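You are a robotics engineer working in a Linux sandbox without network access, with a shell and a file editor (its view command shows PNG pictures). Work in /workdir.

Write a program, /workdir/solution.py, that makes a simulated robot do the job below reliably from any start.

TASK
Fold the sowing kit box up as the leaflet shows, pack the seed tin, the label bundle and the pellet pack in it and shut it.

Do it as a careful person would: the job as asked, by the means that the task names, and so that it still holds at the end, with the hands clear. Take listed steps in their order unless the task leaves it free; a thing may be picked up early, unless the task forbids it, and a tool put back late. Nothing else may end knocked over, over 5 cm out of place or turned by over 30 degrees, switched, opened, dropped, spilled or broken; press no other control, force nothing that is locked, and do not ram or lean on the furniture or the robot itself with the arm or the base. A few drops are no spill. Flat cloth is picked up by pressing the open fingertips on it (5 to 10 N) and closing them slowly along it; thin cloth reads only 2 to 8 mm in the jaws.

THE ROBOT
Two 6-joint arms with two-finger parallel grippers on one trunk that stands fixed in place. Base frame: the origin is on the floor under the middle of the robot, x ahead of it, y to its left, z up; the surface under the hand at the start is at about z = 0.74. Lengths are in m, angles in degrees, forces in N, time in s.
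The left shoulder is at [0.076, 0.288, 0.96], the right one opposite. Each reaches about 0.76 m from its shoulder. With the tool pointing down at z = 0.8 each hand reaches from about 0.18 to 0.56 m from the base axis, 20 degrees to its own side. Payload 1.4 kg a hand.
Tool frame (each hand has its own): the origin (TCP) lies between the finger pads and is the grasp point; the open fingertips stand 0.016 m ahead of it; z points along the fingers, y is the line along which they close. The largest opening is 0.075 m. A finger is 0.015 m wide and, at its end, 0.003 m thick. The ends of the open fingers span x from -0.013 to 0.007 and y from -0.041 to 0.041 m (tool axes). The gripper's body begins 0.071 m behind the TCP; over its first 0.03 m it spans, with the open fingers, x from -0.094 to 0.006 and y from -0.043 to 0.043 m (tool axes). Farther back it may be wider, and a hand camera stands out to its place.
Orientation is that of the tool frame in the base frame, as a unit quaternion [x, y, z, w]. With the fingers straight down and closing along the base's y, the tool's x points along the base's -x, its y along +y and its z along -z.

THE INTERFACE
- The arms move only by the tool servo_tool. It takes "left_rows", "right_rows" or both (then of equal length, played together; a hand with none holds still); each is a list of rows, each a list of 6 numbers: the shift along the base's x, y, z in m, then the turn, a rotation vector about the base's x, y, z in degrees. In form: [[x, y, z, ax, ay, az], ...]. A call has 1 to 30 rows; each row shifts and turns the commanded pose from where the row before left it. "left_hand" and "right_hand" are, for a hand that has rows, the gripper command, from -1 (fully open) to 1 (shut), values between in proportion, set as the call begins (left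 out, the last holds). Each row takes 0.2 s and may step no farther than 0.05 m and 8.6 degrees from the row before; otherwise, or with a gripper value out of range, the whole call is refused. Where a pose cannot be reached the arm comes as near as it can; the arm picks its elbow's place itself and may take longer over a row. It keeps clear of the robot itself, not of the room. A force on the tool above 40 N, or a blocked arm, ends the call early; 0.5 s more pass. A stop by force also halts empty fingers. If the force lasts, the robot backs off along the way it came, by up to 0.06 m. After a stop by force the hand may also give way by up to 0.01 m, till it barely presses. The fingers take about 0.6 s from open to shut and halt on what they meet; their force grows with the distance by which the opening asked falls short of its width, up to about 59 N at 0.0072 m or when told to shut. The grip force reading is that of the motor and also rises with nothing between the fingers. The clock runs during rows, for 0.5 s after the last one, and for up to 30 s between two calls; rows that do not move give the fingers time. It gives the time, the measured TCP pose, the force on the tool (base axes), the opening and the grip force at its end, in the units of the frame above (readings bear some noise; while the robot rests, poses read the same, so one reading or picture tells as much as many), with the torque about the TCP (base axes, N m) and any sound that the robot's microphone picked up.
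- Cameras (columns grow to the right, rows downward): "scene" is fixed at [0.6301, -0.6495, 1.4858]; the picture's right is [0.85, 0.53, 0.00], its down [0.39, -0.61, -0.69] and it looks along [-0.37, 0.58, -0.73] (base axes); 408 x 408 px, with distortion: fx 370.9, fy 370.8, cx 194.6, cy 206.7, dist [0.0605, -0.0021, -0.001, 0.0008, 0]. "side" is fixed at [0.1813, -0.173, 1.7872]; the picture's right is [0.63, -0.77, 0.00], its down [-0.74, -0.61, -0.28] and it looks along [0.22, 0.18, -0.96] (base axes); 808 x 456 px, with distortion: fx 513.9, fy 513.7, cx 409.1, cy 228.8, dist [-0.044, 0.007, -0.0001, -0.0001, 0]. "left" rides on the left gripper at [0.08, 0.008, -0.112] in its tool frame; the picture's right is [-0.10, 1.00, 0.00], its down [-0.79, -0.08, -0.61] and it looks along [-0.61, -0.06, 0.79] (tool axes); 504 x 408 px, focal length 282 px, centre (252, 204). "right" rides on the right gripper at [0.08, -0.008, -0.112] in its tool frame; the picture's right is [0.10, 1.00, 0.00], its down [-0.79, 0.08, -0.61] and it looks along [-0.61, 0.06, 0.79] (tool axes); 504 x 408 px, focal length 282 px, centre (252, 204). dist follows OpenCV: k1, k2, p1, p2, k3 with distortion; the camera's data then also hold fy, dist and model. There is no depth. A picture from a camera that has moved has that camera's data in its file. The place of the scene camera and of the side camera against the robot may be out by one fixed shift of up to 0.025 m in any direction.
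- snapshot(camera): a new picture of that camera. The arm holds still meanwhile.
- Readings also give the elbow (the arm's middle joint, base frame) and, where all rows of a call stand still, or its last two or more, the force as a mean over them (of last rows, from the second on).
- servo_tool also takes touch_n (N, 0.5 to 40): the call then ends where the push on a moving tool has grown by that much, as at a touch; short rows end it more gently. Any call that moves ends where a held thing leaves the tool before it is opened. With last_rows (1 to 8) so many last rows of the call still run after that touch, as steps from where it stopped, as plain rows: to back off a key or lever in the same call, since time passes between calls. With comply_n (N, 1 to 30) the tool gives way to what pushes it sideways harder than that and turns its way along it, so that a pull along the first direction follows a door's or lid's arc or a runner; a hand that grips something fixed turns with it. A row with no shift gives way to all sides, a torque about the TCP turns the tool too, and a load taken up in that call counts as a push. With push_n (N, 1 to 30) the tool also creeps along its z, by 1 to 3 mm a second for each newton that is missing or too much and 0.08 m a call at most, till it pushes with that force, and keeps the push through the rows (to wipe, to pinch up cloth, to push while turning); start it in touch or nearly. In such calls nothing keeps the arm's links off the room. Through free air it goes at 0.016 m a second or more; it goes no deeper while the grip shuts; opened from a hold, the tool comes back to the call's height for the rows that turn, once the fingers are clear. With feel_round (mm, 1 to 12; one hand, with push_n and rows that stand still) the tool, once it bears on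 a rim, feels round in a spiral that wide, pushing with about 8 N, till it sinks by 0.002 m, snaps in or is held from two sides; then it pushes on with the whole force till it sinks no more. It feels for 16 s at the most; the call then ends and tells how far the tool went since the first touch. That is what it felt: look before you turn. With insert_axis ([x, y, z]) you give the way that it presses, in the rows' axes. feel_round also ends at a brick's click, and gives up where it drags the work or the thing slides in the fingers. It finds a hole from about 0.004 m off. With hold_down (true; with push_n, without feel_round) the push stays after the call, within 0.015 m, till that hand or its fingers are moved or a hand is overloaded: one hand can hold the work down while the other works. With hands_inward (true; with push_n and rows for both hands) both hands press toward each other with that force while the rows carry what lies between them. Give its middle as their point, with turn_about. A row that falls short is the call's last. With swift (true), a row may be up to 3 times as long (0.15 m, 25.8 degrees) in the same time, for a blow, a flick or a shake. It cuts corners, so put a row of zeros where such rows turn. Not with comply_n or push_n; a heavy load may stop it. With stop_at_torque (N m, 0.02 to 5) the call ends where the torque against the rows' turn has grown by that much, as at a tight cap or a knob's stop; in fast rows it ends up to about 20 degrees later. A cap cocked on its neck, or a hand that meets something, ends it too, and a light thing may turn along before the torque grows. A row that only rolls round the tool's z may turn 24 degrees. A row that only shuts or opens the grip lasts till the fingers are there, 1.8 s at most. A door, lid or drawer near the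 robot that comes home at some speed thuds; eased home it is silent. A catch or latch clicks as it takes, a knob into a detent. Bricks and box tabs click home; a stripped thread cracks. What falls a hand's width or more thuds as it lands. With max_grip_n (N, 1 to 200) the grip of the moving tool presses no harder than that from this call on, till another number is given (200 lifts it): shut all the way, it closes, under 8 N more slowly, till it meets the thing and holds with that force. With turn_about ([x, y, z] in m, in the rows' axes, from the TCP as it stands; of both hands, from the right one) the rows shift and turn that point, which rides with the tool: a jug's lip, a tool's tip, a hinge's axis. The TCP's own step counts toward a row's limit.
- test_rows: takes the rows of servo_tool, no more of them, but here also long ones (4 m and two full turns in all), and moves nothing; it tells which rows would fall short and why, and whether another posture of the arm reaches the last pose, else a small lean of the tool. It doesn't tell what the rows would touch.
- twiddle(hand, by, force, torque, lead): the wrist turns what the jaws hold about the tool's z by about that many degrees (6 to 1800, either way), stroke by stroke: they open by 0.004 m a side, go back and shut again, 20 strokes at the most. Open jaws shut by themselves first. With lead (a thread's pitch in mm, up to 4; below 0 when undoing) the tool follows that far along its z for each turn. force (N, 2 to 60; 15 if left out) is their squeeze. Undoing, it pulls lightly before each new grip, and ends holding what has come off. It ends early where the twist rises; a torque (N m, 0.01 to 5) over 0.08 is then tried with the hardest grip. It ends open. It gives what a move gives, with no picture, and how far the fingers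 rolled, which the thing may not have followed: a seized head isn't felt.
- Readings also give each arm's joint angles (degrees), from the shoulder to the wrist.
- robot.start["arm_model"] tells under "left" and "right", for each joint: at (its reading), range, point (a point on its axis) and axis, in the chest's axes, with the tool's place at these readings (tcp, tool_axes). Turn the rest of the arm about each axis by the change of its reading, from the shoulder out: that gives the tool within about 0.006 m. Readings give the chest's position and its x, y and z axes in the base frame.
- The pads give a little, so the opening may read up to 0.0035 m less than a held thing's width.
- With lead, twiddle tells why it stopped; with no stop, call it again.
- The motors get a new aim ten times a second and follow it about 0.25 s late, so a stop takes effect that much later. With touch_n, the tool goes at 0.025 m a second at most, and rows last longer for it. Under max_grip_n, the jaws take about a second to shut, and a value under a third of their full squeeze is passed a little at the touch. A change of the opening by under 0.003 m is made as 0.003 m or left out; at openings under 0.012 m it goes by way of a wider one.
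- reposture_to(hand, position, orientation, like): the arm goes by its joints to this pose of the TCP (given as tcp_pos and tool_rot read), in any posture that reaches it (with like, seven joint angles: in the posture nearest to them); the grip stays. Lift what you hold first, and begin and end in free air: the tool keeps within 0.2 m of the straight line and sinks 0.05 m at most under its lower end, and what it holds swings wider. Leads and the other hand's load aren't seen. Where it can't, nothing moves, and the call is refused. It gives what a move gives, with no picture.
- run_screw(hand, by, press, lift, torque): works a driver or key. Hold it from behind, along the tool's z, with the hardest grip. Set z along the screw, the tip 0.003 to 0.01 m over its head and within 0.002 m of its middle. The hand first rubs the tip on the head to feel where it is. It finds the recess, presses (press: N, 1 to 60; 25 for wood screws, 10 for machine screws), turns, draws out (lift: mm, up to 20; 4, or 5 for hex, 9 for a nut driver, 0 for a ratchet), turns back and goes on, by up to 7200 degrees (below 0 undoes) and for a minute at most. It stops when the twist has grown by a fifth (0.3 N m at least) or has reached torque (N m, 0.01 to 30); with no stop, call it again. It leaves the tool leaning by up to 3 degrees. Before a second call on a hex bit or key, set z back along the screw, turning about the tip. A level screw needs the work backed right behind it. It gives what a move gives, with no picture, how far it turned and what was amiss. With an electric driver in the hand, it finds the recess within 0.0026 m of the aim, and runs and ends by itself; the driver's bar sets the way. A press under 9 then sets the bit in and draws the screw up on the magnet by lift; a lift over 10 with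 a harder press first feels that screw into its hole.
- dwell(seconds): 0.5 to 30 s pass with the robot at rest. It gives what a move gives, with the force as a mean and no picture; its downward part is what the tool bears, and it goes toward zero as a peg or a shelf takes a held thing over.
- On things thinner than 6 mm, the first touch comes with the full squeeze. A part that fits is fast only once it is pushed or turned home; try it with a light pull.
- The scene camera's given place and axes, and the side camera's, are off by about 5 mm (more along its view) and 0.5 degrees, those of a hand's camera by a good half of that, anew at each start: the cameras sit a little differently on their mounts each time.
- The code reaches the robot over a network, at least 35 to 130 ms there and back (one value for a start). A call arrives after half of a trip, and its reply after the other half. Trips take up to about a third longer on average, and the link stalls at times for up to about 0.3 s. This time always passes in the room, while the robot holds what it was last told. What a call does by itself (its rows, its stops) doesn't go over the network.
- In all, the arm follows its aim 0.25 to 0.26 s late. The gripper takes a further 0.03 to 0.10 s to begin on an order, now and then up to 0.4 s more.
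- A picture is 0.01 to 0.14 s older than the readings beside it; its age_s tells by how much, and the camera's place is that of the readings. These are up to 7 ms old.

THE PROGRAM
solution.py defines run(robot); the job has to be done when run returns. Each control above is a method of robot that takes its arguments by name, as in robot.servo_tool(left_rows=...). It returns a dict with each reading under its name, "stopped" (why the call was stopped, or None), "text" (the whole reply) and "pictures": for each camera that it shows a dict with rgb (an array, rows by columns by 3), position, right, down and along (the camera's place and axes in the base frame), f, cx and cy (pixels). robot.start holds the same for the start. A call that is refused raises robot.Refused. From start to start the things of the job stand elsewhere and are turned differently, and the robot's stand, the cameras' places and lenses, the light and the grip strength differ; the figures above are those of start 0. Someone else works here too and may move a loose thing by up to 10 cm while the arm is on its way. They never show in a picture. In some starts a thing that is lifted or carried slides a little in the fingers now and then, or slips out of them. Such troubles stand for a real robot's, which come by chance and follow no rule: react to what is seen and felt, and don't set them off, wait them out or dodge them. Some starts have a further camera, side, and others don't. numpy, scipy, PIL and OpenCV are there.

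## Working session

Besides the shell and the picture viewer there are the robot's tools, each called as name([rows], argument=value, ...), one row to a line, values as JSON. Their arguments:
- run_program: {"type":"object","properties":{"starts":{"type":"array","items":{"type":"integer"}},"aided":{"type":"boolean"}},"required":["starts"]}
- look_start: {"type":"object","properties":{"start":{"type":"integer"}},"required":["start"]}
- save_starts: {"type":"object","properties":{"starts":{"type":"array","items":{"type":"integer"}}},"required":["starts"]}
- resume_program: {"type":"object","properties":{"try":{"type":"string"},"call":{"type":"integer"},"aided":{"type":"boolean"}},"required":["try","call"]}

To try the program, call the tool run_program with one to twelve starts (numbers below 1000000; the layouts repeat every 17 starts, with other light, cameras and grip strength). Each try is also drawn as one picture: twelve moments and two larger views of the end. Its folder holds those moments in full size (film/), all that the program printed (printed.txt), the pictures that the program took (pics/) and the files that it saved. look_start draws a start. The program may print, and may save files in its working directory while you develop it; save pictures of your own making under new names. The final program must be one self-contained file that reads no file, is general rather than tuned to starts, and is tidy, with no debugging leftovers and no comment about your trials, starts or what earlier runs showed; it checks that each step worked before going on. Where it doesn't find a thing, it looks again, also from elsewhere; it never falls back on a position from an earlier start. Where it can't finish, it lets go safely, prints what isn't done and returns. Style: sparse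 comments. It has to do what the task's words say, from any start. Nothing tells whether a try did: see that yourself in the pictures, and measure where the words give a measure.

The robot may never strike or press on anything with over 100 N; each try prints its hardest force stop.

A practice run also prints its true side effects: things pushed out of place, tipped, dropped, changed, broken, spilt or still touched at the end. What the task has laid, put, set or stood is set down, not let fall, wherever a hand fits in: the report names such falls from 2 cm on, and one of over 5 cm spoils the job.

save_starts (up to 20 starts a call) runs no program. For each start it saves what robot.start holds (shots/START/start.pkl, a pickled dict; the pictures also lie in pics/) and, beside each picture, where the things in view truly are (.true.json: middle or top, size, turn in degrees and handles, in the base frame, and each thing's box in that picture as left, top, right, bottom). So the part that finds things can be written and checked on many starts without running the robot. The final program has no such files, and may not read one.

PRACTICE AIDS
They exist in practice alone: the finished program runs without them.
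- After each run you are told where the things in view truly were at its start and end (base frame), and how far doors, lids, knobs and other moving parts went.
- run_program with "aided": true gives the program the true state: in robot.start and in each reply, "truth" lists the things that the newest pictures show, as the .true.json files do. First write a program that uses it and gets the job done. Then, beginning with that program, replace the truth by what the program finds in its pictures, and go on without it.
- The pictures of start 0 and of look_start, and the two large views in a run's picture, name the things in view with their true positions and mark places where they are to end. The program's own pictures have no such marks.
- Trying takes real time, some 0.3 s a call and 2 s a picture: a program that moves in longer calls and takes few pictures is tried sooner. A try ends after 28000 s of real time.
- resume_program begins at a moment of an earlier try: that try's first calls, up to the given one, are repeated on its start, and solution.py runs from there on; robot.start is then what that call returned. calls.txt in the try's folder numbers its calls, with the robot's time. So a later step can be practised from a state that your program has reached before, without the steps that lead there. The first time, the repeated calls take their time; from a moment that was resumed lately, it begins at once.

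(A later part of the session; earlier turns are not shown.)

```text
truly, parts that move: sowing kit box left side turns from 90 (shut) to 0 (open) degrees: -0 at the start, -0 to 162.2 on the way, 91.5 at the end; sowing kit box left back ear turns from 90 (shut) to 0 (open) degrees: 0 at the start, -77.7 to 160.2 on the way, 96 at the end; sowing kit box inner wall turns from 90 (shut) to 0 (open) degrees: 0 at the start, 0 to 110.3 on the way, 99 at the end; sowing kit box back wall turns from 90 (shut) to 0 (open) degrees: -0 at the start, -0.6 to 90.9 on the way, 88.1 at the end; sowing kit box left front ear turns from 90 (shut) to 0 (open) degrees: -0 at the start, -77.2 to 157.1 on the way, 89.6 at the end; sowing kit box wall top turns from 90 (shut) to 0 (open) degrees: -0 at the start, -0.6 to 97.8 on the way, 80.1 at the end; sowing kit box left lid wing turns from 90 (shut) to 0 (open) degrees: 0 at the start, 0 to 172 on the way, 103.1 at the end; sowing kit box front wall turns from 90 (shut) to 0 (open) degrees: -0 at the start, -3.6 to 90.6 on the way, 89.5 at the end

start 56: the program ran to its end; ended at 1660 s after 926 calls; force stops 0; side effects: none; picture: runs/089_start56/film.png
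truly, at the start (base frame, m): sowing kit box middle [0.418, 0.25, 0.741], turned -11.0 degrees; seed tin middle [0.501, -0.011, 0.75], turned 158.0 degrees; sowing kit box inside top [0.418, 0.252, 0.743], turned -11.0 degrees; label bundle middle [0.571, -0.135, 0.749], turned -155.0 degrees; pellet pack middle [0.341, -0.144, 0.75], turned 63.0 degrees; sowing kit box left side middle [0.314, 0.27, 0.741], turned to -0.0 degrees (shut 90.0, open 0.0); sowing kit box left front ear middle [0.295, 0.169, 0.741], turned to -0.0 degrees (shut 90.0, open 0.0); sowing kit box front wall middle [0.399, 0.151, 0.741], turned to -0.0 degrees (shut 90.0, open 0.0); sowing kit box wall top middle [0.394, 0.124, 0.741], turned to -0.0 degrees (shut 90.0, open 0.0); sowing kit box left back ear middle [0.333, 0.368, 0.741], turned to 0.0 degrees (shut 90.0, open 0.0); sowing kit box inner wall middle [0.389, 0.098, 0.741], turned to 0.0 degrees (shut 90.0, open 0.0); sowing kit box back wall middle [0.436, 0.349, 0.741], turned to -0.0 degrees (shut 90.0, open 0.0); sowing kit box right side middle [0.521, 0.23, 0.741], turned to -0.0 degrees (shut 90.0, open 0.0); sowing kit box right front ear middle [0.502, 0.13, 0.741], turned to -0.0 degrees (shut 90.0, open 0.0); sowing kit box left lid wing middle [0.361, 0.463, 0.741], turned to 0.0 degrees (shut 90.0, open 0.0); sowing kit box right back ear middle [0.54, 0.329, 0.741], turned to 0.0 degrees (shut 90.0, open 0.0)
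truly, at the end (base frame, m): sowing kit box middle [0.377, -0.052, 0.741], turned -3.0 degrees; seed tin middle [0.342, -0.066, 0.753], turned 159.0 degrees; sowing kit box inside top [0.377, -0.05, 0.743], turned -3.0 degrees; label bundle middle [0.374, -0.021, 0.752], turned 178.0 degrees; pellet pack middle [0.4, -0.071, 0.753], turned 87.0 degrees; sowing kit box wall top middle [0.373, -0.125, 0.79], turned to 80.1 degrees (shut 90.0, open 0.0); sowing kit box front wall middle [0.373, -0.128, 0.766], turned to 89.5 degrees (shut 90.0, open 0.0); sowing kit box inner wall middle [0.373, -0.121, 0.767], turned to 98.9 degrees (shut 90.0, open 0.0); sowing kit box right front ear middle [0.425, -0.127, 0.765], turned to 89.6 degrees (shut 90.0, open 0.0); sowing kit box left front ear middle [0.322, -0.122, 0.765], turned to 89.6 degrees (shut 90.0, open 0.0); sowing kit box lid middle [0.377, -0.045, 0.786], turned to 94.7 degrees (shut 90.0, open 0.0); sowing kit box right side middle [0.458, -0.055, 0.766], turned to 91.5 degrees (shut 90.0, open 0.0); sowing kit box right lid wing middle [0.45, -0.05, 0.768], turned to 103.1 degrees (shut 90.0, open 0.0); sowing kit box left side middle [0.296, -0.048, 0.766], turned to 91.5 degrees (shut 90.0, open 0.0); sowing kit box left lid wing middle [0.304, -0.044, 0.768], turned to 102.7 degrees (shut 90.0, open 0.0); leaflet middle [0.701, 0.201, 0.873], turned -85.0 degrees
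truly, parts that move: sowing kit box left side turns from 90 (shut) to 0 (open) degrees: -0 at the start, -0 to 162 on the way, 91.5 at the end; sowing kit box left front ear turns from 90 (shut) to 0 (open) degrees: -0 at the start, -76.7 to 161.4 on the way, 89.6 at the end; sowing kit box front wall turns from 90 (shut) to 0 (open) degrees: -0 at the start, -12.6 to 90.6 on the way, 89.5 at the end; sowing kit box wall top turns from 90 (shut) to 0 (open) degrees: -0 at the start, -0.8 to 97.5 on the way, 80.1 at the end; sowing kit box left back ear turns from 90 (shut) to 0 (open) degrees: 0 at the start, -77.1 to 158 on the way, 93 at the end; sowing kit box inner wall turns from 90 (shut) to 0 (open) degrees: 0 at the start, 0 to 112.4 on the way, 98.9 at the end; sowing kit box back wall turns from 90 (shut) to 0 (open) degrees: -0 at the start, -1.3 to 91 on the way, 87.8 at the end; sowing kit box right side turns from 90 (shut) to 0 (open) degrees: -0 at the start, -0 to 161.9 on the way, 91.5 at the end

start 57: the program ran to its end; ended at 1855 s after 1054 calls; force stops 0; side effects: none; picture: runs/089_start57/film.png
truly, at the start (base frame, m): sowing kit box middle [0.45, 0.149, 0.741], turned -21.0 degrees; seed tin middle [0.719, -0.104, 0.75], turned 8.0 degrees; sowing kit box inside top [0.451, 0.15, 0.743], turned -21.0 degrees; label bundle middle [0.641, -0.238, 0.749], turned 179.0 degrees; pellet pack middle [0.483, -0.146, 0.75], turned -46.0 degrees; sowing kit box left front ear middle [0.315, 0.09, 0.741], turned to -0.0 degrees (shut 90.0, open 0.0); sowing kit box left side middle [0.351, 0.186, 0.741], turned to -0.0 degrees (shut 90.0, open 0.0); sowing kit box front wall middle [0.415, 0.054, 0.741], turned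 to -0.0 degrees (shut 90.0, open 0.0); sowing kit box wall top middle [0.405, 0.029, 0.741], turned to -0.0 degrees (shut 90.0, open 0.0); sowing kit box inner wall middle [0.396, 0.003, 0.741], turned to 0.0 degrees (shut 90.0, open 0.0); sowing kit box left back ear middle [0.387, 0.279, 0.741], turned to 0.0 degrees (shut 90.0, open 0.0); sowing kit box back wall middle [0.486, 0.243, 0.741], turned to -0.0 degrees (shut 90.0, open 0.0); sowing kit box right front ear middle [0.513, 0.016, 0.741], turned to -0.0 degrees (shut 90.0, open 0.0); sowing kit box right side middle [0.549, 0.111, 0.741], turned to -0.0 degrees (shut 90.0, open 0.0); sowing kit box left lid wing middle [0.431, 0.369, 0.741], turned to 0.0 degrees (shut 90.0, open 0.0); sowing kit box right back ear middle [0.584, 0.205, 0.741], turned to 0.0 degrees (shut 90.0, open 0.0)
truly, at the end (base frame, m): sowing kit box middle [0.369, -0.028, 0.741], turned 1.0 degrees; seed tin middle [0.401, -0.051, 0.753], turned 149.0 degrees; sowing kit box inside top [0.369, -0.027, 0.743], turned 1.0 degrees; label bundle middle [0.379, 0.011, 0.752], turned -179.0 degrees; pellet pack middle [0.34, -0.046, 0.753], turned 91.0 degrees; sowing kit box wall top middle [0.37, -0.102, 0.79], turned to 85.5 degrees (shut 90.0, open 0.0); sowing kit box front wall middle [0.37, -0.105, 0.766], turned to 89.4 degrees (shut 90.0, open 0.0); sowing kit box left front ear middle [0.319, -0.103, 0.765], turned to 89.6 degrees (shut 90.0, open 0.0); sowing kit box inner wall middle [0.37, -0.098, 0.766], turned to 93.6 degrees (shut 90.0, open 0.0); sowing kit box right front ear middle [0.422, -0.101, 0.765], turned to 89.6 degrees (shut 90.0, open 0.0); sowing kit box lid flap middle [0.37, -0.094, 0.764], turned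 to 84.9 degrees (shut 90.0, open 0.0); sowing kit box lid middle [0.369, -0.021, 0.786], turned to 94.8 degrees (shut 90.0, open 0.0); sowing kit box back wall middle [0.367, 0.049, 0.766], turned to 87.7 degrees (shut 90.0, open 0.0); sowing kit box left side middle [0.288, -0.03, 0.766], turned to 91.5 degrees (shut 90.0, open 0.0); sowing kit box left back ear middle [0.313, 0.043, 0.765], turned to 91.7 degrees (shut 90.0, open 0.0); sowing kit box right back ear middle [0.421, 0.045, 0.765], turned to 91.9 degrees (shut 90.0, open 0.0)
truly, parts that move: sowing kit box left front ear turns from 90 (shut) to 0 (open) degrees: -0 at the start, -78.3 to 159 on the way, 89.6 at the end; sowing kit box left side turns from 90 (shut) to 0 (open) degrees: -0 at the start, -0 to 162.6 on the way, 91.5 at the end; sowing kit box front wall turns from 90 (shut) to 0 (open) degrees: -0 at the start, -3.4 to 90.6 on the way, 89.4 at the end; sowing kit box wall top turns from 90 (shut) to 0 (open) degrees: -0 at the start, -0.6 to 97.7 on the way, 85.5 at the end; sowing kit box inner wall turns from 90 (shut) to 0 (open) degrees: 0 at the start, 0 to 112.3 on the way, 93.6 at the end; sowing kit box left back ear turns from 90 (shut) to 0 (open) degrees: 0 at the start, -78.8 to 162.7 on the way, 91.7 at the end; sowing kit box back wall turns from 90 (shut) to 0 (open) degrees: -0 at the start, -1 to 91 on the way, 87.7 at the end; sowing kit box right front ear turns from 90 (shut) to 0 (open) degrees: -0 at the start, -78.2 to 151 on the way, 89.6 at the end

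start 58: the program ran to its end; ended at 2001 s after 1173 calls; force stops 2, the hardest at 40 N; side effects: none; picture: runs/089_start58/film.png
truly, at the start (base frame, m): sowing kit box middle [0.413, 0.3, 0.741], turned 27.0 degrees; seed tin middle [0.537, -0.134, 0.75], turned -30.0 degrees; sowing kit box inside top [0.412, 0.302, 0.743], turned 27.0 degrees; label bundle middle [0.623, -0.007, 0.749], turned 121.0 degrees; pellet pack middle [0.453, 0.057, 0.75], turned -16.0 degrees; sowing kit box left side middle [0.319, 0.252, 0.741], turned to -0.0 degrees (shut 90.0, open 0.0); sowing kit box left front ear middle [0.365, 0.161, 0.741], turned to -0.0 degrees (shut 90.0, open 0.0); sowing kit box left back ear middle [0.274, 0.342, 0.741], turned to 0.0 degrees (shut 90.0, open 0.0); sowing kit box front wall middle [0.459, 0.21, 0.741], turned to -0.0 degrees (shut 90.0, open 0.0); sowing kit box wall top middle [0.471, 0.186, 0.741], turned to -0.0 degrees (shut 90.0, open 0.0); sowing kit box back wall middle [0.367, 0.39, 0.741], turned to -0.0 degrees (shut 90.0, open 0.0); sowing kit box inner wall middle [0.483, 0.162, 0.741], turned to 0.0 degrees (shut 90.0, open 0.0); sowing kit box right side middle [0.507, 0.348, 0.741], turned to 0.0 degrees (shut 90.0, open 0.0); sowing kit box left lid wing middle [0.238, 0.435, 0.741], turned to 0.0 degrees (shut 90.0, open 0.0); sowing kit box right front ear middle [0.553, 0.257, 0.741], turned to -0.0 degrees (shut 90.0, open 0.0); sowing kit box lid middle [0.324, 0.475, 0.741], turned to -0.0 degrees (shut 90.0, open 0.0)
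truly, at the end (base frame, m): sowing kit box middle [0.378, -0.047, 0.741], turned 0.0 degrees; seed tin middle [0.338, -0.067, 0.753], turned -79.0 degrees; sowing kit box inside top [0.378, -0.045, 0.743], turned 0.0 degrees; label bundle middle [0.38, 0.005, 0.752], turned -179.0 degrees; pellet pack middle [0.398, -0.063, 0.753], turned 90.0 degrees; sowing kit box wall top middle [0.378, -0.121, 0.79], turned to 79.5 degrees (shut 90.0, open 0.0); sowing kit box front wall middle [0.378, -0.124, 0.766], turned to 89.5 degrees (shut 90.0, open 0.0); sowing kit box left front ear middle [0.327, -0.121, 0.765], turned to 89.6 degrees (shut 90.0, open 0.0); sowing kit box inner wall middle [0.378, -0.117, 0.767], turned to 99.5 degrees (shut 90.0, open 0.0); sowing kit box lid flap middle [0.378, -0.113, 0.766], turned to 86.3 degrees (shut 90.0, open 0.0); sowing kit box right front ear middle [0.43, -0.121, 0.765], turned to 89.6 degrees (shut 90.0, open 0.0); sowing kit box lid middle [0.378, -0.041, 0.787], turned to 93.6 degrees (shut 90.0, open 0.0); sowing kit box left side middle [0.297, -0.047, 0.766], turned to 91.5 degrees (shut 90.0, open 0.0); sowing kit box left lid wing middle [0.305, -0.043, 0.769], turned to 102.7 degrees (shut 90.0, open 0.0); sowing kit box right lid wing middle [0.451, -0.043, 0.77], turned to 103.3 degrees (shut 90.0, open 0.0); sowing kit box right side middle [0.459, -0.047, 0.766], turned to 91.5 degrees (shut 90.0, open 0.0)
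truly, parts that move: sowing kit box left side turns from 90 (shut) to 0 (open) degrees: -0 at the start, -0 to 162.9 on the way, 91.5 at the end; sowing kit box left front ear turns from 90 (shut) to 0 (open) degrees: -0 at the start, -78.8 to 158.5 on the way, 89.6 at the end; sowing kit box left back ear turns from 90 (shut) to 0 (open) degrees: 0 at the start, -78.8 to 161.4 on the way, 96.1 at the end; sowing kit box front wall turns from 90 (shut) to 0 (open) degrees: -0 at the start, -5.2 to 90.6 on the way, 89.5 at the end; sowing kit box wall top turns from 90 (shut) to 0 (open) degrees: -0 at the start, -0.7 to 97.6 on the way, 79.5 at the end; sowing kit box back wall turns from 90 (shut) to 0 (open) degrees: -0 at the start, -0.7 to 90.9 on the way, 88.1 at the end; sowing kit box inner wall turns from 90 (shut) to 0 (open) degrees: 0 at the start, 0 to 110.5 on the way, 99.5 at the end; sowing kit box right side turns from 90 (shut) to 0 (open) degrees: 0 at the start, 0 to 162.4 on the way, 91.5 at the end

start 59: the program ran to its end; ended at 1568 s after 841 calls; force stops 0; side effects: none; picture: runs/089_start59/film.png
truly, at the start (base frame, m): sowing kit box middle [0.313, 0.242, 0.741], turned -22.0 degrees; seed tin middle [0.494, 0.183, 0.75], turned 12.0 degrees; sowing kit box inside top [0.313, 0.244, 0.743], turned -22.0 degrees; label bundle middle [0.395, -0.089, 0.749], turned 75.0 degrees; pellet pack middle [0.293, -0.036, 0.75], turned -24.0 degrees; sowing kit box back wall middle [0.351, 0.336, 0.741], turned to -0.0 degrees (shut 90.0, open 0.0); sowing kit box left back ear middle [0.253, 0.375, 0.741], turned to 0.0 degrees (shut 90.0, open 0.0); sowing kit box lid middle [0.387, 0.424, 0.741], turned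 to 0.0 degrees (shut 90.0, open 0.0); sowing kit box left lid wing middle [0.3, 0.463, 0.741], turned to 0.0 degrees (shut 90.0, open 0.0); sowing kit box right back ear middle [0.448, 0.295, 0.741], turned to 0.0 degrees (shut 90.0, open 0.0); sowing kit box left side middle [0.215, 0.282, 0.741], turned to -0.0 degrees (shut 90.0, open 0.0); sowing kit box right lid wing middle [0.476, 0.391, 0.741], turned to 0.0 degrees (shut 90.0, open 0.0); sowing kit box right side middle [0.411, 0.202, 0.741], turned to -0.0 degrees (shut 90.0, open 0.0); sowing kit box lid flap middle [0.421, 0.508, 0.741], turned to 0.0 degrees (shut 90.0, open 0.0); sowing kit box front wall middle [0.275, 0.149, 0.741], turned to -0.0 degrees (shut 90.0, open 0.0); sowing kit box left front ear middle [0.176, 0.187, 0.741], turned to -0.0 degrees (shut 90.0, open 0.0)
truly, at the end (base frame, m): sowing kit box middle [0.379, -0.072, 0.741], turned 3.0 degrees; seed tin middle [0.34, -0.092, 0.753], turned -19.0 degrees; sowing kit box inside top [0.379, -0.07, 0.743], turned 3.0 degrees; label bundle middle [0.368, -0.03, 0.752], turned 2.0 degrees; pellet pack middle [0.401, -0.094, 0.753], turned -88.0 degrees; sowing kit box wall top middle [0.382, -0.146, 0.79], turned to 79.8 degrees (shut 90.0, open 0.0); sowing kit box front wall middle [0.382, -0.149, 0.766], turned to 89.5 degrees (shut 90.0, open 0.0); sowing kit box left front ear middle [0.33, -0.148, 0.765], turned to 89.6 degrees (shut 90.0, open 0.0); sowing kit box inner wall middle [0.382, -0.142, 0.767], turned to 99.2 degrees (shut 90.0, open 0.0); sowing kit box lid flap middle [0.382, -0.137, 0.763], turned to 84.7 degrees (shut 90.0, open 0.0); sowing kit box right front ear middle [0.434, -0.143, 0.765], turned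 to 89.6 degrees (shut 90.0, open 0.0); leaflet middle [0.664, 0.347, 0.873], turned -83.0 degrees; sowing kit box lid middle [0.378, -0.065, 0.786], turned to 95.0 degrees (shut 90.0, open 0.0); sowing kit box left side middle [0.298, -0.076, 0.766], turned to 91.4 degrees (shut 90.0, open 0.0); sowing kit box left lid wing middle [0.306, -0.071, 0.768], turned to 103.1 degrees (shut 90.0, open 0.0); sowing kit box right side middle [0.459, -0.069, 0.766], turned to 91.5 degrees (shut 90.0, open 0.0)
truly, parts that move: sowing kit box back wall turns from 90 (shut) to 0 (open) degrees: -0 at the start, -1.4 to 90.9 on the way, 87.6 at the end; sowing kit box left back ear turns from 90 (shut) to 0 (open) degrees: 0 at the start, -76.8 to 152.2 on the way, 89.8 at the end; sowing kit box lid turns from 90 (shut) to 0 (open) degrees: 0 at the start, -0.5 to 95 on the way, 95 at the end; sowing kit box left lid wing turns from 90 (shut) to 0 (open) degrees: 0 at the start, 0 to 172 on the way, 103.1 at the end; sowing kit box right back ear turns from 90 (shut) to 0 (open) degrees: 0 at the start, -77.8 to 167.8 on the way, 90.5 at the end; sowing kit box left side turns from 90 (shut) to 0 (open) degrees: -0 at the start, -0 to 162 on the way, 91.4 at the end; sowing kit box right lid wing turns from 90 (shut) to 0 (open) degrees: 0 at the start, 0 to 172 on the way, 103.1 at the end; sowing kit box right side turns from 90 (shut) to 0 (open) degrees: -0 at the start, -0 to 162.3 on the way, 91.5 at the end

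start 61: the program ran to its end; ended at 1737 s after 991 calls; force stops 0; side effects: none; picture: runs/089_start61/film.png
truly, at the start (base frame, m): sowing kit box middle [0.456, 0.175, 0.741], turned 3.0 degrees; seed tin middle [0.634, -0.216, 0.75], turned -161.0 degrees; sowing kit box inside top [0.456, 0.177, 0.743], turned 3.0 degrees; label bundle middle [0.637, 0.006, 0.749], turned 128.0 degrees; pellet pack middle [0.499, -0.116, 0.75], turned -159.0 degrees; sowing kit box left side middle [0.35, 0.17, 0.741], turned to -0.0 degrees (shut 90.0, open 0.0); sowing kit box left back ear middle [0.346, 0.27, 0.741], turned to 0.0 degrees (shut 90.0, open 0.0); sowing kit box left front ear middle [0.355, 0.068, 0.741], turned to -0.0 degrees (shut 90.0, open 0.0); sowing kit box back wall middle [0.452, 0.276, 0.741], turned to -0.0 degrees (shut 90.0, open 0.0); sowing kit box front wall middle [0.46, 0.074, 0.741], turned to -0.0 degrees (shut 90.0, open 0.0); sowing kit box left lid wing middle [0.352, 0.37, 0.741], turned to 0.0 degrees (shut 90.0, open 0.0); sowing kit box wall top middle [0.462, 0.047, 0.741], turned to -0.0 degrees (shut 90.0, open 0.0); sowing kit box inner wall middle [0.463, 0.02, 0.741], turned to 0.0 degrees (shut 90.0, open 0.0); sowing kit box lid middle [0.448, 0.371, 0.741], turned to 0.0 degrees (shut 90.0, open 0.0); sowing kit box right side middle [0.562, 0.18, 0.741], turned to -0.0 degrees (shut 90.0, open 0.0); sowing kit box right back ear middle [0.557, 0.28, 0.741], turned to 0.0 degrees (shut 90.0, open 0.0)
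truly, at the end (base frame, m): sowing kit box middle [0.424, -0.044, 0.741], turned 3.0 degrees; seed tin middle [0.454, -0.062, 0.753], turned -177.0 degrees; sowing kit box inside top [0.423, -0.042, 0.743], turned 3.0 degrees; label bundle middle [0.429, 0.004, 0.752], turned -177.0 degrees; pellet pack middle [0.395, -0.063, 0.753], turned -87.0 degrees; sowing kit box wall top middle [0.427, -0.117, 0.79], turned to 86.3 degrees (shut 90.0, open 0.0); sowing kit box left front ear middle [0.375, -0.119, 0.765], turned to 89.6 degrees (shut 90.0, open 0.0); sowing kit box front wall middle [0.427, -0.121, 0.766], turned to 89.4 degrees (shut 90.0, open 0.0); sowing kit box inner wall middle [0.427, -0.114, 0.766], turned to 92.8 degrees (shut 90.0, open 0.0); sowing kit box lid flap middle [0.426, -0.109, 0.763], turned to 85.1 degrees (shut 90.0, open 0.0); sowing kit box right front ear middle [0.478, -0.115, 0.765], turned to 89.6 degrees (shut 90.0, open 0.0); sowing kit box left side middle [0.343, -0.047, 0.766], turned to 91.3 degrees (shut 90.0, open 0.0); sowing kit box lid middle [0.423, -0.037, 0.786], turned to 94.7 degrees (shut 90.0, open 0.0); sowing kit box left lid wing middle [0.351, -0.043, 0.768], turned to 103.0 degrees (shut 90.0, open 0.0); sowing kit box back wall middle [0.42, 0.034, 0.766], turned to 87.9 degrees (shut 90.0, open 0.0); sowing kit box left back ear middle [0.366, 0.025, 0.765], turned to 93.9 degrees (shut 90.0, open 0.0)
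truly, parts that move: sowing kit box left side turns from 90 (shut) to 0 (open) degrees: -0 at the start, -0 to 156.8 on the way, 91.3 at the end; sowing kit box left back ear turns from 90 (shut) to 0 (open) degrees: 0 at the start, -58.4 to 162 on the way, 93.9 at the end; sowing kit box left front ear turns from 90 (shut) to 0 (open) degrees: -0 at the start, -58 to 155 on the way, 89.6 at the end; sowing kit box back wall turns from 90 (shut) to 0 (open) degrees: -0 at the start, -1.2 to 91.4 on the way, 87.9 at the end; sowing kit box front wall turns from 90 (shut) to 0 (open) degrees: -0 at the start, -17.9 to 91.4 on the way, 89.4 at the end; sowing kit box left lid wing turns from 90 (shut) to 0 (open) degrees: 0 at the start, 0 to 172 on the way, 103 at the end; sowing kit box wall top turns from 90 (shut) to 0 (open) degrees: -0 at the start, -0.7 to 87.8 on the way, 86.3 at the end; sowing kit box inner wall turns from 90 (shut) to 0 (open) degrees: 0 at the start, 0 to 111.7 on the way, 92.8 at the end

start 62: the program ran to its end; ended at 1543 s after 845 calls; force stops 0; side effects: none; picture: runs/089_start62/film.png
truly, at the start (base frame, m): sowing kit box middle [0.496, 0.133, 0.741], turned 13.0 degrees; seed tin middle [0.539, -0.292, 0.75], turned -161.0 degrees; sowing kit box inside top [0.496, 0.135, 0.743], turned 13.0 degrees; label bundle middle [0.597, -0.148, 0.749], turned 162.0 degrees; pellet pack middle [0.469, -0.144, 0.75], turned -174.0 degrees; sowing kit box left side middle [0.394, 0.109, 0.741], turned to -0.0 degrees (shut 90.0, open 0.0); sowing kit box left back ear middle [0.371, 0.207, 0.741], turned to 0.0 degrees (shut 90.0, open 0.0); sowing kit box left front ear middle [0.417, 0.01, 0.741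], turned to -0.0 degrees (shut 90.0, open 0.0); sowing kit box back wall middle [0.474, 0.232, 0.741], turned to -0.0 degrees (shut 90.0, open 0.0); sowing kit box front wall middle [0.519, 0.035, 0.741], turned to -0.0 degrees (shut 90.0, open 0.0); sowing kit box left lid wing middle [0.358, 0.306, 0.741], turned to 0.0 degrees (shut 90.0, open 0.0); sowing kit box wall top middle [0.526, 0.009, 0.741], turned to -0.0 degrees (shut 90.0, open 0.0); sowing kit box inner wall middle [0.532, -0.018, 0.741], turned to 0.0 degrees (shut 90.0, open 0.0); sowing kit box lid middle [0.452, 0.325, 0.741], turned to 0.0 degrees (shut 90.0, open 0.0); sowing kit box right side middle [0.599, 0.157, 0.741], turned to -0.0 degrees (shut 90.0, open 0.0); sowing kit box right back ear middle [0.576, 0.255, 0.741], turned to 0.0 degrees (shut 90.0, open 0.0)
truly, at the end (base frame, m): sowing kit box middle [0.422, -0.05, 0.741], turned -3.0 degrees; seed tin middle [0.388, -0.069, 0.753], turned 171.0 degrees; sowing kit box inside top [0.422, -0.048, 0.743], turned -3.0 degrees; label bundle middle [0.435, -0.007, 0.752], turned 177.0 degrees; pellet pack middle [0.449, -0.071, 0.753], turned -94.0 degrees; sowing kit box wall top middle [0.417, -0.123, 0.79], turned to 81.1 degrees (shut 90.0, open 0.0); sowing kit box front wall middle [0.417, -0.127, 0.766], turned to 89.5 degrees (shut 90.0, open 0.0); sowing kit box left front ear middle [0.366, -0.12, 0.765], turned to 89.6 degrees (shut 90.0, open 0.0); sowing kit box inner wall middle [0.418, -0.119, 0.767], turned to 97.9 degrees (shut 90.0, open 0.0); sowing kit box lid flap middle [0.418, -0.115, 0.767], turned to 86.6 degrees (shut 90.0, open 0.0); sowing kit box right front ear middle [0.47, -0.126, 0.766], turned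 to 89.6 degrees (shut 90.0, open 0.0); sowing kit box lid middle [0.422, -0.043, 0.788], turned to 93.2 degrees (shut 90.0, open 0.0); sowing kit box left side middle [0.341, -0.045, 0.766], turned to 91.5 degrees (shut 90.0, open 0.0); sowing kit box left lid wing middle [0.349, -0.042, 0.77], turned to 103.2 degrees (shut 90.0, open 0.0); sowing kit box right lid wing middle [0.494, -0.05, 0.77], turned to 103.1 degrees (shut 90.0, open 0.0); sowing kit box left back ear middle [0.371, 0.023, 0.765], turned to 95.9 degrees (shut 90.0, open 0.0)
truly, parts that move: sowing kit box left side turns from 90 (shut) to 0 (open) degrees: -0 at the start, -0 to 161.6 on the way, 91.5 at the end; sowing kit box left back ear turns from 90 (shut) to 0 (open) degrees: 0 at the start, -75.3 to 162.5 on the way, 95.9 at the end; sowing kit box left front ear turns from 90 (shut) to 0 (open) degrees: -0 at the start, -74.8 to 95.2 on the way, 89.6 at the end; sowing kit box back wall turns from 90 (shut) to 0 (open) degrees: -0 at the start, -2.1 to 91.4 on the way, 88 at the end; sowing kit box front wall turns from 90 (shut) to 0 (open) degrees: -0 at the start, -10.9 to 91.6 on the way, 89.5 at the end; sowing kit box left lid wing turns from 90 (shut) to 0 (open) degrees: 0 at the start, 0 to 172 on the way, 103.2 at the end; sowing kit box wall top turns from 90 (shut) to 0 (open) degrees: -0 at the start, -0.5 to 98 on the way, 81.1 at the end; sowing kit box inner wall turns from 90 (shut) to 0 (open) degrees: 0 at the start, 0 to 110.8 on the way, 97.9 at the end

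start 64: the program ran to its end; ended at 1681 s after 896 calls; force stops 0; side effects: none; picture: runs/089_start64/film.png
truly, at the start (base frame, m): sowing kit box middle [0.459, 0.149, 0.741], turned 18.0 degrees; seed tin middle [0.531, -0.086, 0.75], turned 12.0 degrees; sowing kit box inside top [0.459, 0.15, 0.743], turned 18.0 degrees; label bundle middle [0.753, -0.137, 0.749], turned -131.0 degrees; pellet pack middle [0.559, -0.287, 0.75], turned -12.0 degrees; sowing kit box left side middle [0.359, 0.115, 0.741], turned to 0.0 degrees (shut 90.0, open 0.0); sowing kit box left back ear middle [0.327, 0.21, 0.741], turned to 0.0 degrees (shut 90.0, open 0.0); sowing kit box left front ear middle [0.391, 0.018, 0.741], turned to -0.0 degrees (shut 90.0, open 0.0); sowing kit box front wall middle [0.491, 0.053, 0.741], turned to -0.0 degrees (shut 90.0, open 0.0); sowing kit box back wall middle [0.427, 0.244, 0.741], turned to -0.0 degrees (shut 90.0, open 0.0); sowing kit box wall top middle [0.5, 0.027, 0.741], turned to -0.0 degrees (shut 90.0, open 0.0); sowing kit box left lid wing middle [0.306, 0.307, 0.741], turned to 0.0 degrees (shut 90.0, open 0.0); sowing kit box inner wall middle [0.508, 0.001, 0.741], turned to 0.0 degrees (shut 90.0, open 0.0); sowing kit box lid middle [0.397, 0.335, 0.741], turned to -0.0 degrees (shut 90.0, open 0.0); sowing kit box right side middle [0.559, 0.182, 0.741], turned to -0.0 degrees (shut 90.0, open 0.0); sowing kit box right back ear middle [0.527, 0.277, 0.741], turned to 0.0 degrees (shut 90.0, open 0.0)
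truly, at the end (base frame, m): sowing kit box middle [0.419, -0.034, 0.741], turned -2.0 degrees; seed tin middle [0.385, -0.049, 0.753], turned 16.0 degrees; sowing kit box inside top [0.419, -0.033, 0.743], turned -2.0 degrees; label bundle middle [0.722, -0.145, 0.749], turned -130.0 degrees; pellet pack middle [0.559, -0.287, 0.75], turned -12.0 degrees; sowing kit box lid flap middle [0.426, 0.178, 0.891], turned to 55.9 degrees (shut 90.0, open 0.0); sowing kit box left lid wing middle [0.352, 0.122, 0.838], turned to 103.4 degrees (shut 90.0, open 0.0); sowing kit box lid middle [0.425, 0.13, 0.823], turned to 0.4 degrees (shut 90.0, open 0.0); sowing kit box wall top middle [0.417, -0.108, 0.79], turned to 79.6 degrees (shut 90.0, open 0.0); sowing kit box right lid wing middle [0.497, 0.117, 0.838], turned to 103.4 degrees (shut 90.0, open 0.0); sowing kit box left front ear middle [0.365, -0.106, 0.765], turned to 89.6 degrees (shut 90.0, open 0.0); sowing kit box inner wall middle [0.417, -0.104, 0.767], turned to 99.4 degrees (shut 90.0, open 0.0); sowing kit box front wall middle [0.416, -0.111, 0.766], turned to 89.5 degrees (shut 90.0, open 0.0); sowing kit box left side middle [0.338, -0.032, 0.766], turned to 91.4 degrees (shut 90.0, open 0.0); sowing kit box right front ear middle [0.469, -0.11, 0.766], turned to 89.6 degrees (shut 90.0, open 0.0); sowing kit box left back ear middle [0.367, 0.038, 0.765], turned to 95.5 degrees (shut 90.0, open 0.0)
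truly, parts that move: sowing kit box left side turns from 90 (shut) to 0 (open) degrees: 0 at the start, 0 to 160.6 on the way, 91.4 at the end; sowing kit box left back ear turns from 90 (shut) to 0 (open) degrees: 0 at the start, -71.9 to 159.3 on the way, 95.5 at the end; sowing kit box left front ear turns from 90 (shut) to 0 (open) degrees: -0 at the start, -71.4 to 163.5 on the way, 89.6 at the end; sowing kit box front wall turns from 90 (shut) to 0 (open) degrees: -0 at the start, -0.7 to 90.8 on the way, 89.5 at the end; sowing kit box back wall turns from 90 (shut) to 0 (open) degrees: -0 at the start, -1.4 to 90.9 on the way, 42.8 at the end; sowing kit box wall top turns from 90 (shut) to 0 (open) degrees: -0 at the start, -0.7 to 98.1 on the way, 79.6 at the end; sowing kit box left lid wing turns from 90 (shut) to 0 (open) degrees: 0 at the start, 0 to 172 on the way, 103.4 at the end; sowing kit box inner wall turns from 90 (shut) to 0 (open) degrees: 0 at the start, 0 to 110.1 on the way, 99.4 at the end

start 65: the program ran to its end; ended at 1625 s after 895 calls; force stops 0; side effects: none; picture: runs/089_start65/film.png
truly, at the start (base frame, m): sowing kit box middle [0.335, 0.244, 0.741], turned 11.0 degrees; seed tin middle [0.469, 0.04, 0.75], turned 39.0 degrees; sowing kit box inside top [0.335, 0.245, 0.743], turned 11.0 degrees; label bundle middle [0.56, 0.085, 0.749], turned 89.0 degrees; pellet pack middle [0.301, -0.016, 0.75], turned 167.0 degrees; sowing kit box inner wall middle [0.365, 0.091, 0.741], turned to 0.0 degrees (shut 90.0, open 0.0); sowing kit box left front ear middle [0.251, 0.123, 0.741], turned to -0.0 degrees (shut 90.0, open 0.0); sowing kit box wall top middle [0.36, 0.118, 0.741], turned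 to -0.0 degrees (shut 90.0, open 0.0); sowing kit box front wall middle [0.355, 0.145, 0.741], turned to -0.0 degrees (shut 90.0, open 0.0); sowing kit box left side middle [0.231, 0.223, 0.741], turned to -0.0 degrees (shut 90.0, open 0.0); sowing kit box back wall middle [0.316, 0.342, 0.741], turned to -0.0 degrees (shut 90.0, open 0.0); sowing kit box left back ear middle [0.212, 0.322, 0.741], turned to 0.0 degrees (shut 90.0, open 0.0); sowing kit box right side middle [0.439, 0.264, 0.741], turned to -0.0 degrees (shut 90.0, open 0.0); sowing kit box right back ear middle [0.419, 0.362, 0.741], turned to 0.0 degrees (shut 90.0, open 0.0); sowing kit box lid middle [0.297, 0.436, 0.741], turned to 0.0 degrees (shut 90.0, open 0.0); sowing kit box left lid wing middle [0.203, 0.421, 0.741], turned to 0.0 degrees (shut 90.0, open 0.0)
truly, at the end (base frame, m): sowing kit box middle [0.38, -0.028, 0.741], turned 1.0 degrees; seed tin middle [0.416, -0.041, 0.753], turned 61.0 degrees; label bundle middle [0.384, 0.023, 0.752], turned -179.0 degrees; pellet pack middle [0.355, -0.045, 0.753], turned -88.0 degrees; sowing kit box wall top middle [0.382, -0.102, 0.79], turned to 79.9 degrees (shut 90.0, open 0.0); sowing kit box front wall middle [0.382, -0.105, 0.766], turned to 89.5 degrees (shut 90.0, open 0.0); sowing kit box left front ear middle [0.331, -0.103, 0.765], turned to 89.6 degrees (shut 90.0, open 0.0); sowing kit box inner wall middle [0.382, -0.098, 0.767], turned to 99.1 degrees (shut 90.0, open 0.0); sowing kit box lid flap middle [0.382, -0.094, 0.763], turned to 84.7 degrees (shut 90.0, open 0.0); sowing kit box right front ear middle [0.434, -0.101, 0.765], turned to 89.6 degrees (shut 90.0, open 0.0); sowing kit box back wall middle [0.379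, 0.049, 0.766], turned to 87.6 degrees (shut 90.0, open 0.0); sowing kit box left back ear middle [0.325, 0.044, 0.765], turned to 89.5 degrees (shut 90.0, open 0.0); sowing kit box lid middle [0.38, -0.021, 0.786], turned to 95.0 degrees (shut 90.0, open 0.0); leaflet middle [0.748, 0.29, 0.873], turned -96.0 degrees; sowing kit box left side middle [0.3, -0.03, 0.766], turned to 91.5 degrees (shut 90.0, open 0.0); sowing kit box left lid wing middle [0.307, -0.025, 0.768], turned to 102.8 degrees (shut 90.0, open 0.0)
truly, parts that move: sowing kit box inner wall turns from 90 (shut) to 0 (open) degrees: 0 at the start, 0 to 112.2 on the way, 99.1 at the end; sowing kit box left front ear turns from 90 (shut) to 0 (open) degrees: -0 at the start, -75.9 to 156.2 on the way, 89.6 at the end; sowing kit box wall top turns from 90 (shut) to 0 (open) degrees: -0 at the start, -0.6 to 97.8 on the way, 79.9 at the end; sowing kit box front wall turns from 90 (shut) to 0 (open) degrees: -0 at the start, -2 to 90.7 on the way, 89.5 at the end; sowing kit box left side turns from 90 (shut) to 0 (open) degrees: -0 at the start, -0 to 161.8 on the way, 91.5 at the end; sowing kit box back wall turns from 90 (shut) to 0 (open) degrees: -0 at the start, -0.9 to 90.7 on the way, 87.6 at the end; sowing kit box left back ear turns from 90 (shut) to 0 (open) degrees: 0 at the start, -76.3 to 160.3 on the way, 89.5 at the end; sowing kit box right side turns from 90 (shut) to 0 (open) degrees: -0 at the start, -0 to 159.9 on the way, 91.5 at the end

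start 67: the program ran to its end; ended at 1511 s after 863 calls; force stops 0; side effects: none; picture: runs/089_start67/film.png
truly, at the start (base frame, m): sowing kit box middle [0.342, 0.128, 0.741], turned 167.0 degrees; seed tin middle [0.546, -0.12, 0.75], turned -90.0 degrees; sowing kit box inside top [0.342, 0.126, 0.743], turned 167.0 degrees; label bundle middle [0.344, -0.275, 0.749], turned 112.0 degrees; pellet pack middle [0.564, -0.232, 0.75], turned 14.0 degrees; sowing kit box right side middle [0.239, 0.152, 0.741], turned to -0.0 degrees (shut 90.0, open 0.0); sowing kit box back wall middle [0.319, 0.03, 0.741], turned to -0.0 degrees (shut 90.0, open 0.0); sowing kit box front wall middle [0.365, 0.226, 0.741], turned to -0.0 degrees (shut 90.0, open 0.0); sowing kit box right back ear middle [0.217, 0.054, 0.741], turned to 0.0 degrees (shut 90.0, open 0.0); sowing kit box right front ear middle [0.263, 0.252, 0.741], turned to -0.0 degrees (shut 90.0, open 0.0); sowing kit box left side middle [0.445, 0.104, 0.741], turned to -0.0 degrees (shut 90.0, open 0.0); sowing kit box wall top middle [0.371, 0.253, 0.741], turned to -0.0 degrees (shut 90.0, open 0.0); sowing kit box inner wall middle [0.377, 0.279, 0.741], turned to 0.0 degrees (shut 90.0, open 0.0); sowing kit box left back ear middle [0.422, 0.007, 0.741], turned to 0.0 degrees (shut 90.0, open 0.0); sowing kit box left front ear middle [0.468, 0.204, 0.741], turned to -0.0 degrees (shut 90.0, open 0.0); sowing kit box lid flap middle [0.277, -0.152, 0.741], turned to 0.0 degrees (shut 90.0, open 0.0)
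truly, at the end (base frame, m): sowing kit box middle [0.377, 0.035, 0.741], turned -179.0 degrees; seed tin middle [0.337, 0.043, 0.753], turned -157.0 degrees; sowing kit box inside top [0.377, 0.033, 0.743], turned -179.0 degrees; label bundle middle [0.387, -0.015, 0.752], turned 180.0 degrees; pellet pack middle [0.398, 0.049, 0.753], turned 90.0 degrees; sowing kit box wall top middle [0.376, 0.108, 0.79], turned to 79.2 degrees (shut 90.0, open 0.0); sowing kit box front wall middle [0.376, 0.111, 0.766], turned to 89.5 degrees (shut 90.0, open 0.0); sowing kit box inner wall middle [0.376, 0.104, 0.767], turned to 99.8 degrees (shut 90.0, open 0.0); sowing kit box right front ear middle [0.324, 0.107, 0.765], turned to 89.6 degrees (shut 90.0, open 0.0); sowing kit box left front ear middle [0.427, 0.109, 0.765], turned to 89.6 degrees (shut 90.0, open 0.0); sowing kit box lid flap middle [0.376, 0.1, 0.763], turned to 84.7 degrees (shut 90.0, open 0.0); sowing kit box lid middle [0.377, 0.028, 0.786], turned to 95.0 degrees (shut 90.0, open 0.0); sowing kit box back wall middle [0.378, -0.043, 0.766], turned to 87.6 degrees (shut 90.0, open 0.0); sowing kit box right back ear middle [0.324, -0.04, 0.765], turned to 89.5 degrees (shut 90.0, open 0.0); sowing kit box right side middle [0.296, 0.033, 0.766], turned to 91.5 degrees (shut 90.0, open 0.0); sowing kit box right lid wing middle [0.304, 0.029, 0.768], turned to 102.7 degrees (shut 90.0, open 0.0)
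truly, parts that move: sowing kit box right side turns from 90 (shut) to 0 (open) degrees: -0 at the start, -0 to 162.6 on the way, 91.5 at the end; sowing kit box back wall turns from 90 (shut) to 0 (open) degrees: -0 at the start, -1.4 to 90.8 on the way, 87.6 at the end; sowing kit box front wall turns from 90 (shut) to 0 (open) degrees: -0 at the start, -3 to 90.6 on the way, 89.5 at the end; sowing kit box right back ear turns from 90 (shut) to 0 (open) degrees: 0 at the start, -78.8 to 160.9 on the way, 89.5 at the end; sowing kit box right front ear turns from 90 (shut) to 0 (open) degrees: -0 at the start, -78.3 to 159.7 on the way, 89.6 at the end; sowing kit box left side turns from 90 (shut) to 0 (open) degrees: -0 at the start, -0 to 162.1 on the way, 91.5 at the end; sowing kit box wall top turns from 90 (shut) to 0 (open) degrees: -0 at the start, -0.7 to 97.2 on the way, 79.2 at the end; sowing kit box inner wall turns from 90 (shut) to 0 (open) degrees: 0 at the start, 0 to 110.3 on the way, 99.8 at the end
```

```bash
cd /workdir; for s in 51 52 55 56 57 58 59 61 62 64 65 67; do echo "== $s"; ./sx 089_start$s 2>&1 | cut -c1-170 | head -30; done
```

```text
== 51
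=== 089_start51
<DONE> 
== 52
=== 089_start52
<DONE> 
== 55
=== 089_start55
<   surprise left side 81 92 1815> <REACH no way to reach left lid wing> lift left lid wing 2@510; <DONE> 
== 56
=== 089_start56
lift right side 2@200; turn left front ear in 2@354; <DONE> 
== 57
=== 089_start57
<TROUBLE pellet pack is not in jaws> put pellet pack aside 2@39; <   surprise left side 82 92 1812> lift right lid wing 2@540; <TROUBLE seed tin lies otherwise than it se
== 58
=== 089_start58
<TROUBLE stopped in row 12 (right hand): arm was blocked; comma> lift left side 2@193; lift left side 3@212; lift right side 2@251; lift right side 3@270; <TROUBLE stoppe
== 59
=== 089_start59
<DONE> 
== 61
=== 089_start61
lift right side 2@134; <   surprise front wall 46 44 845> lift right lid wing 2@556; lift right lid wing 3@573; pack label bundle 2@844; pack label bundle 3@870; pack lab
== 62
=== 089_start62
<   surprise front wall 54 48 937> lift right lid wing 2@549; <DONE> 
== 64
=== 089_start64
push right side upright 2@435; <   surprise front wall 47 44 831> pack label bundle 2@779; <TROUBLE label bundle is gone> pack label bundle 3@799; <TROUBLE label bundle i
== 65
=== 089_start65
<DONE> 
== 67
=== 089_start67
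shut lid 2@822; <DONE> 
```

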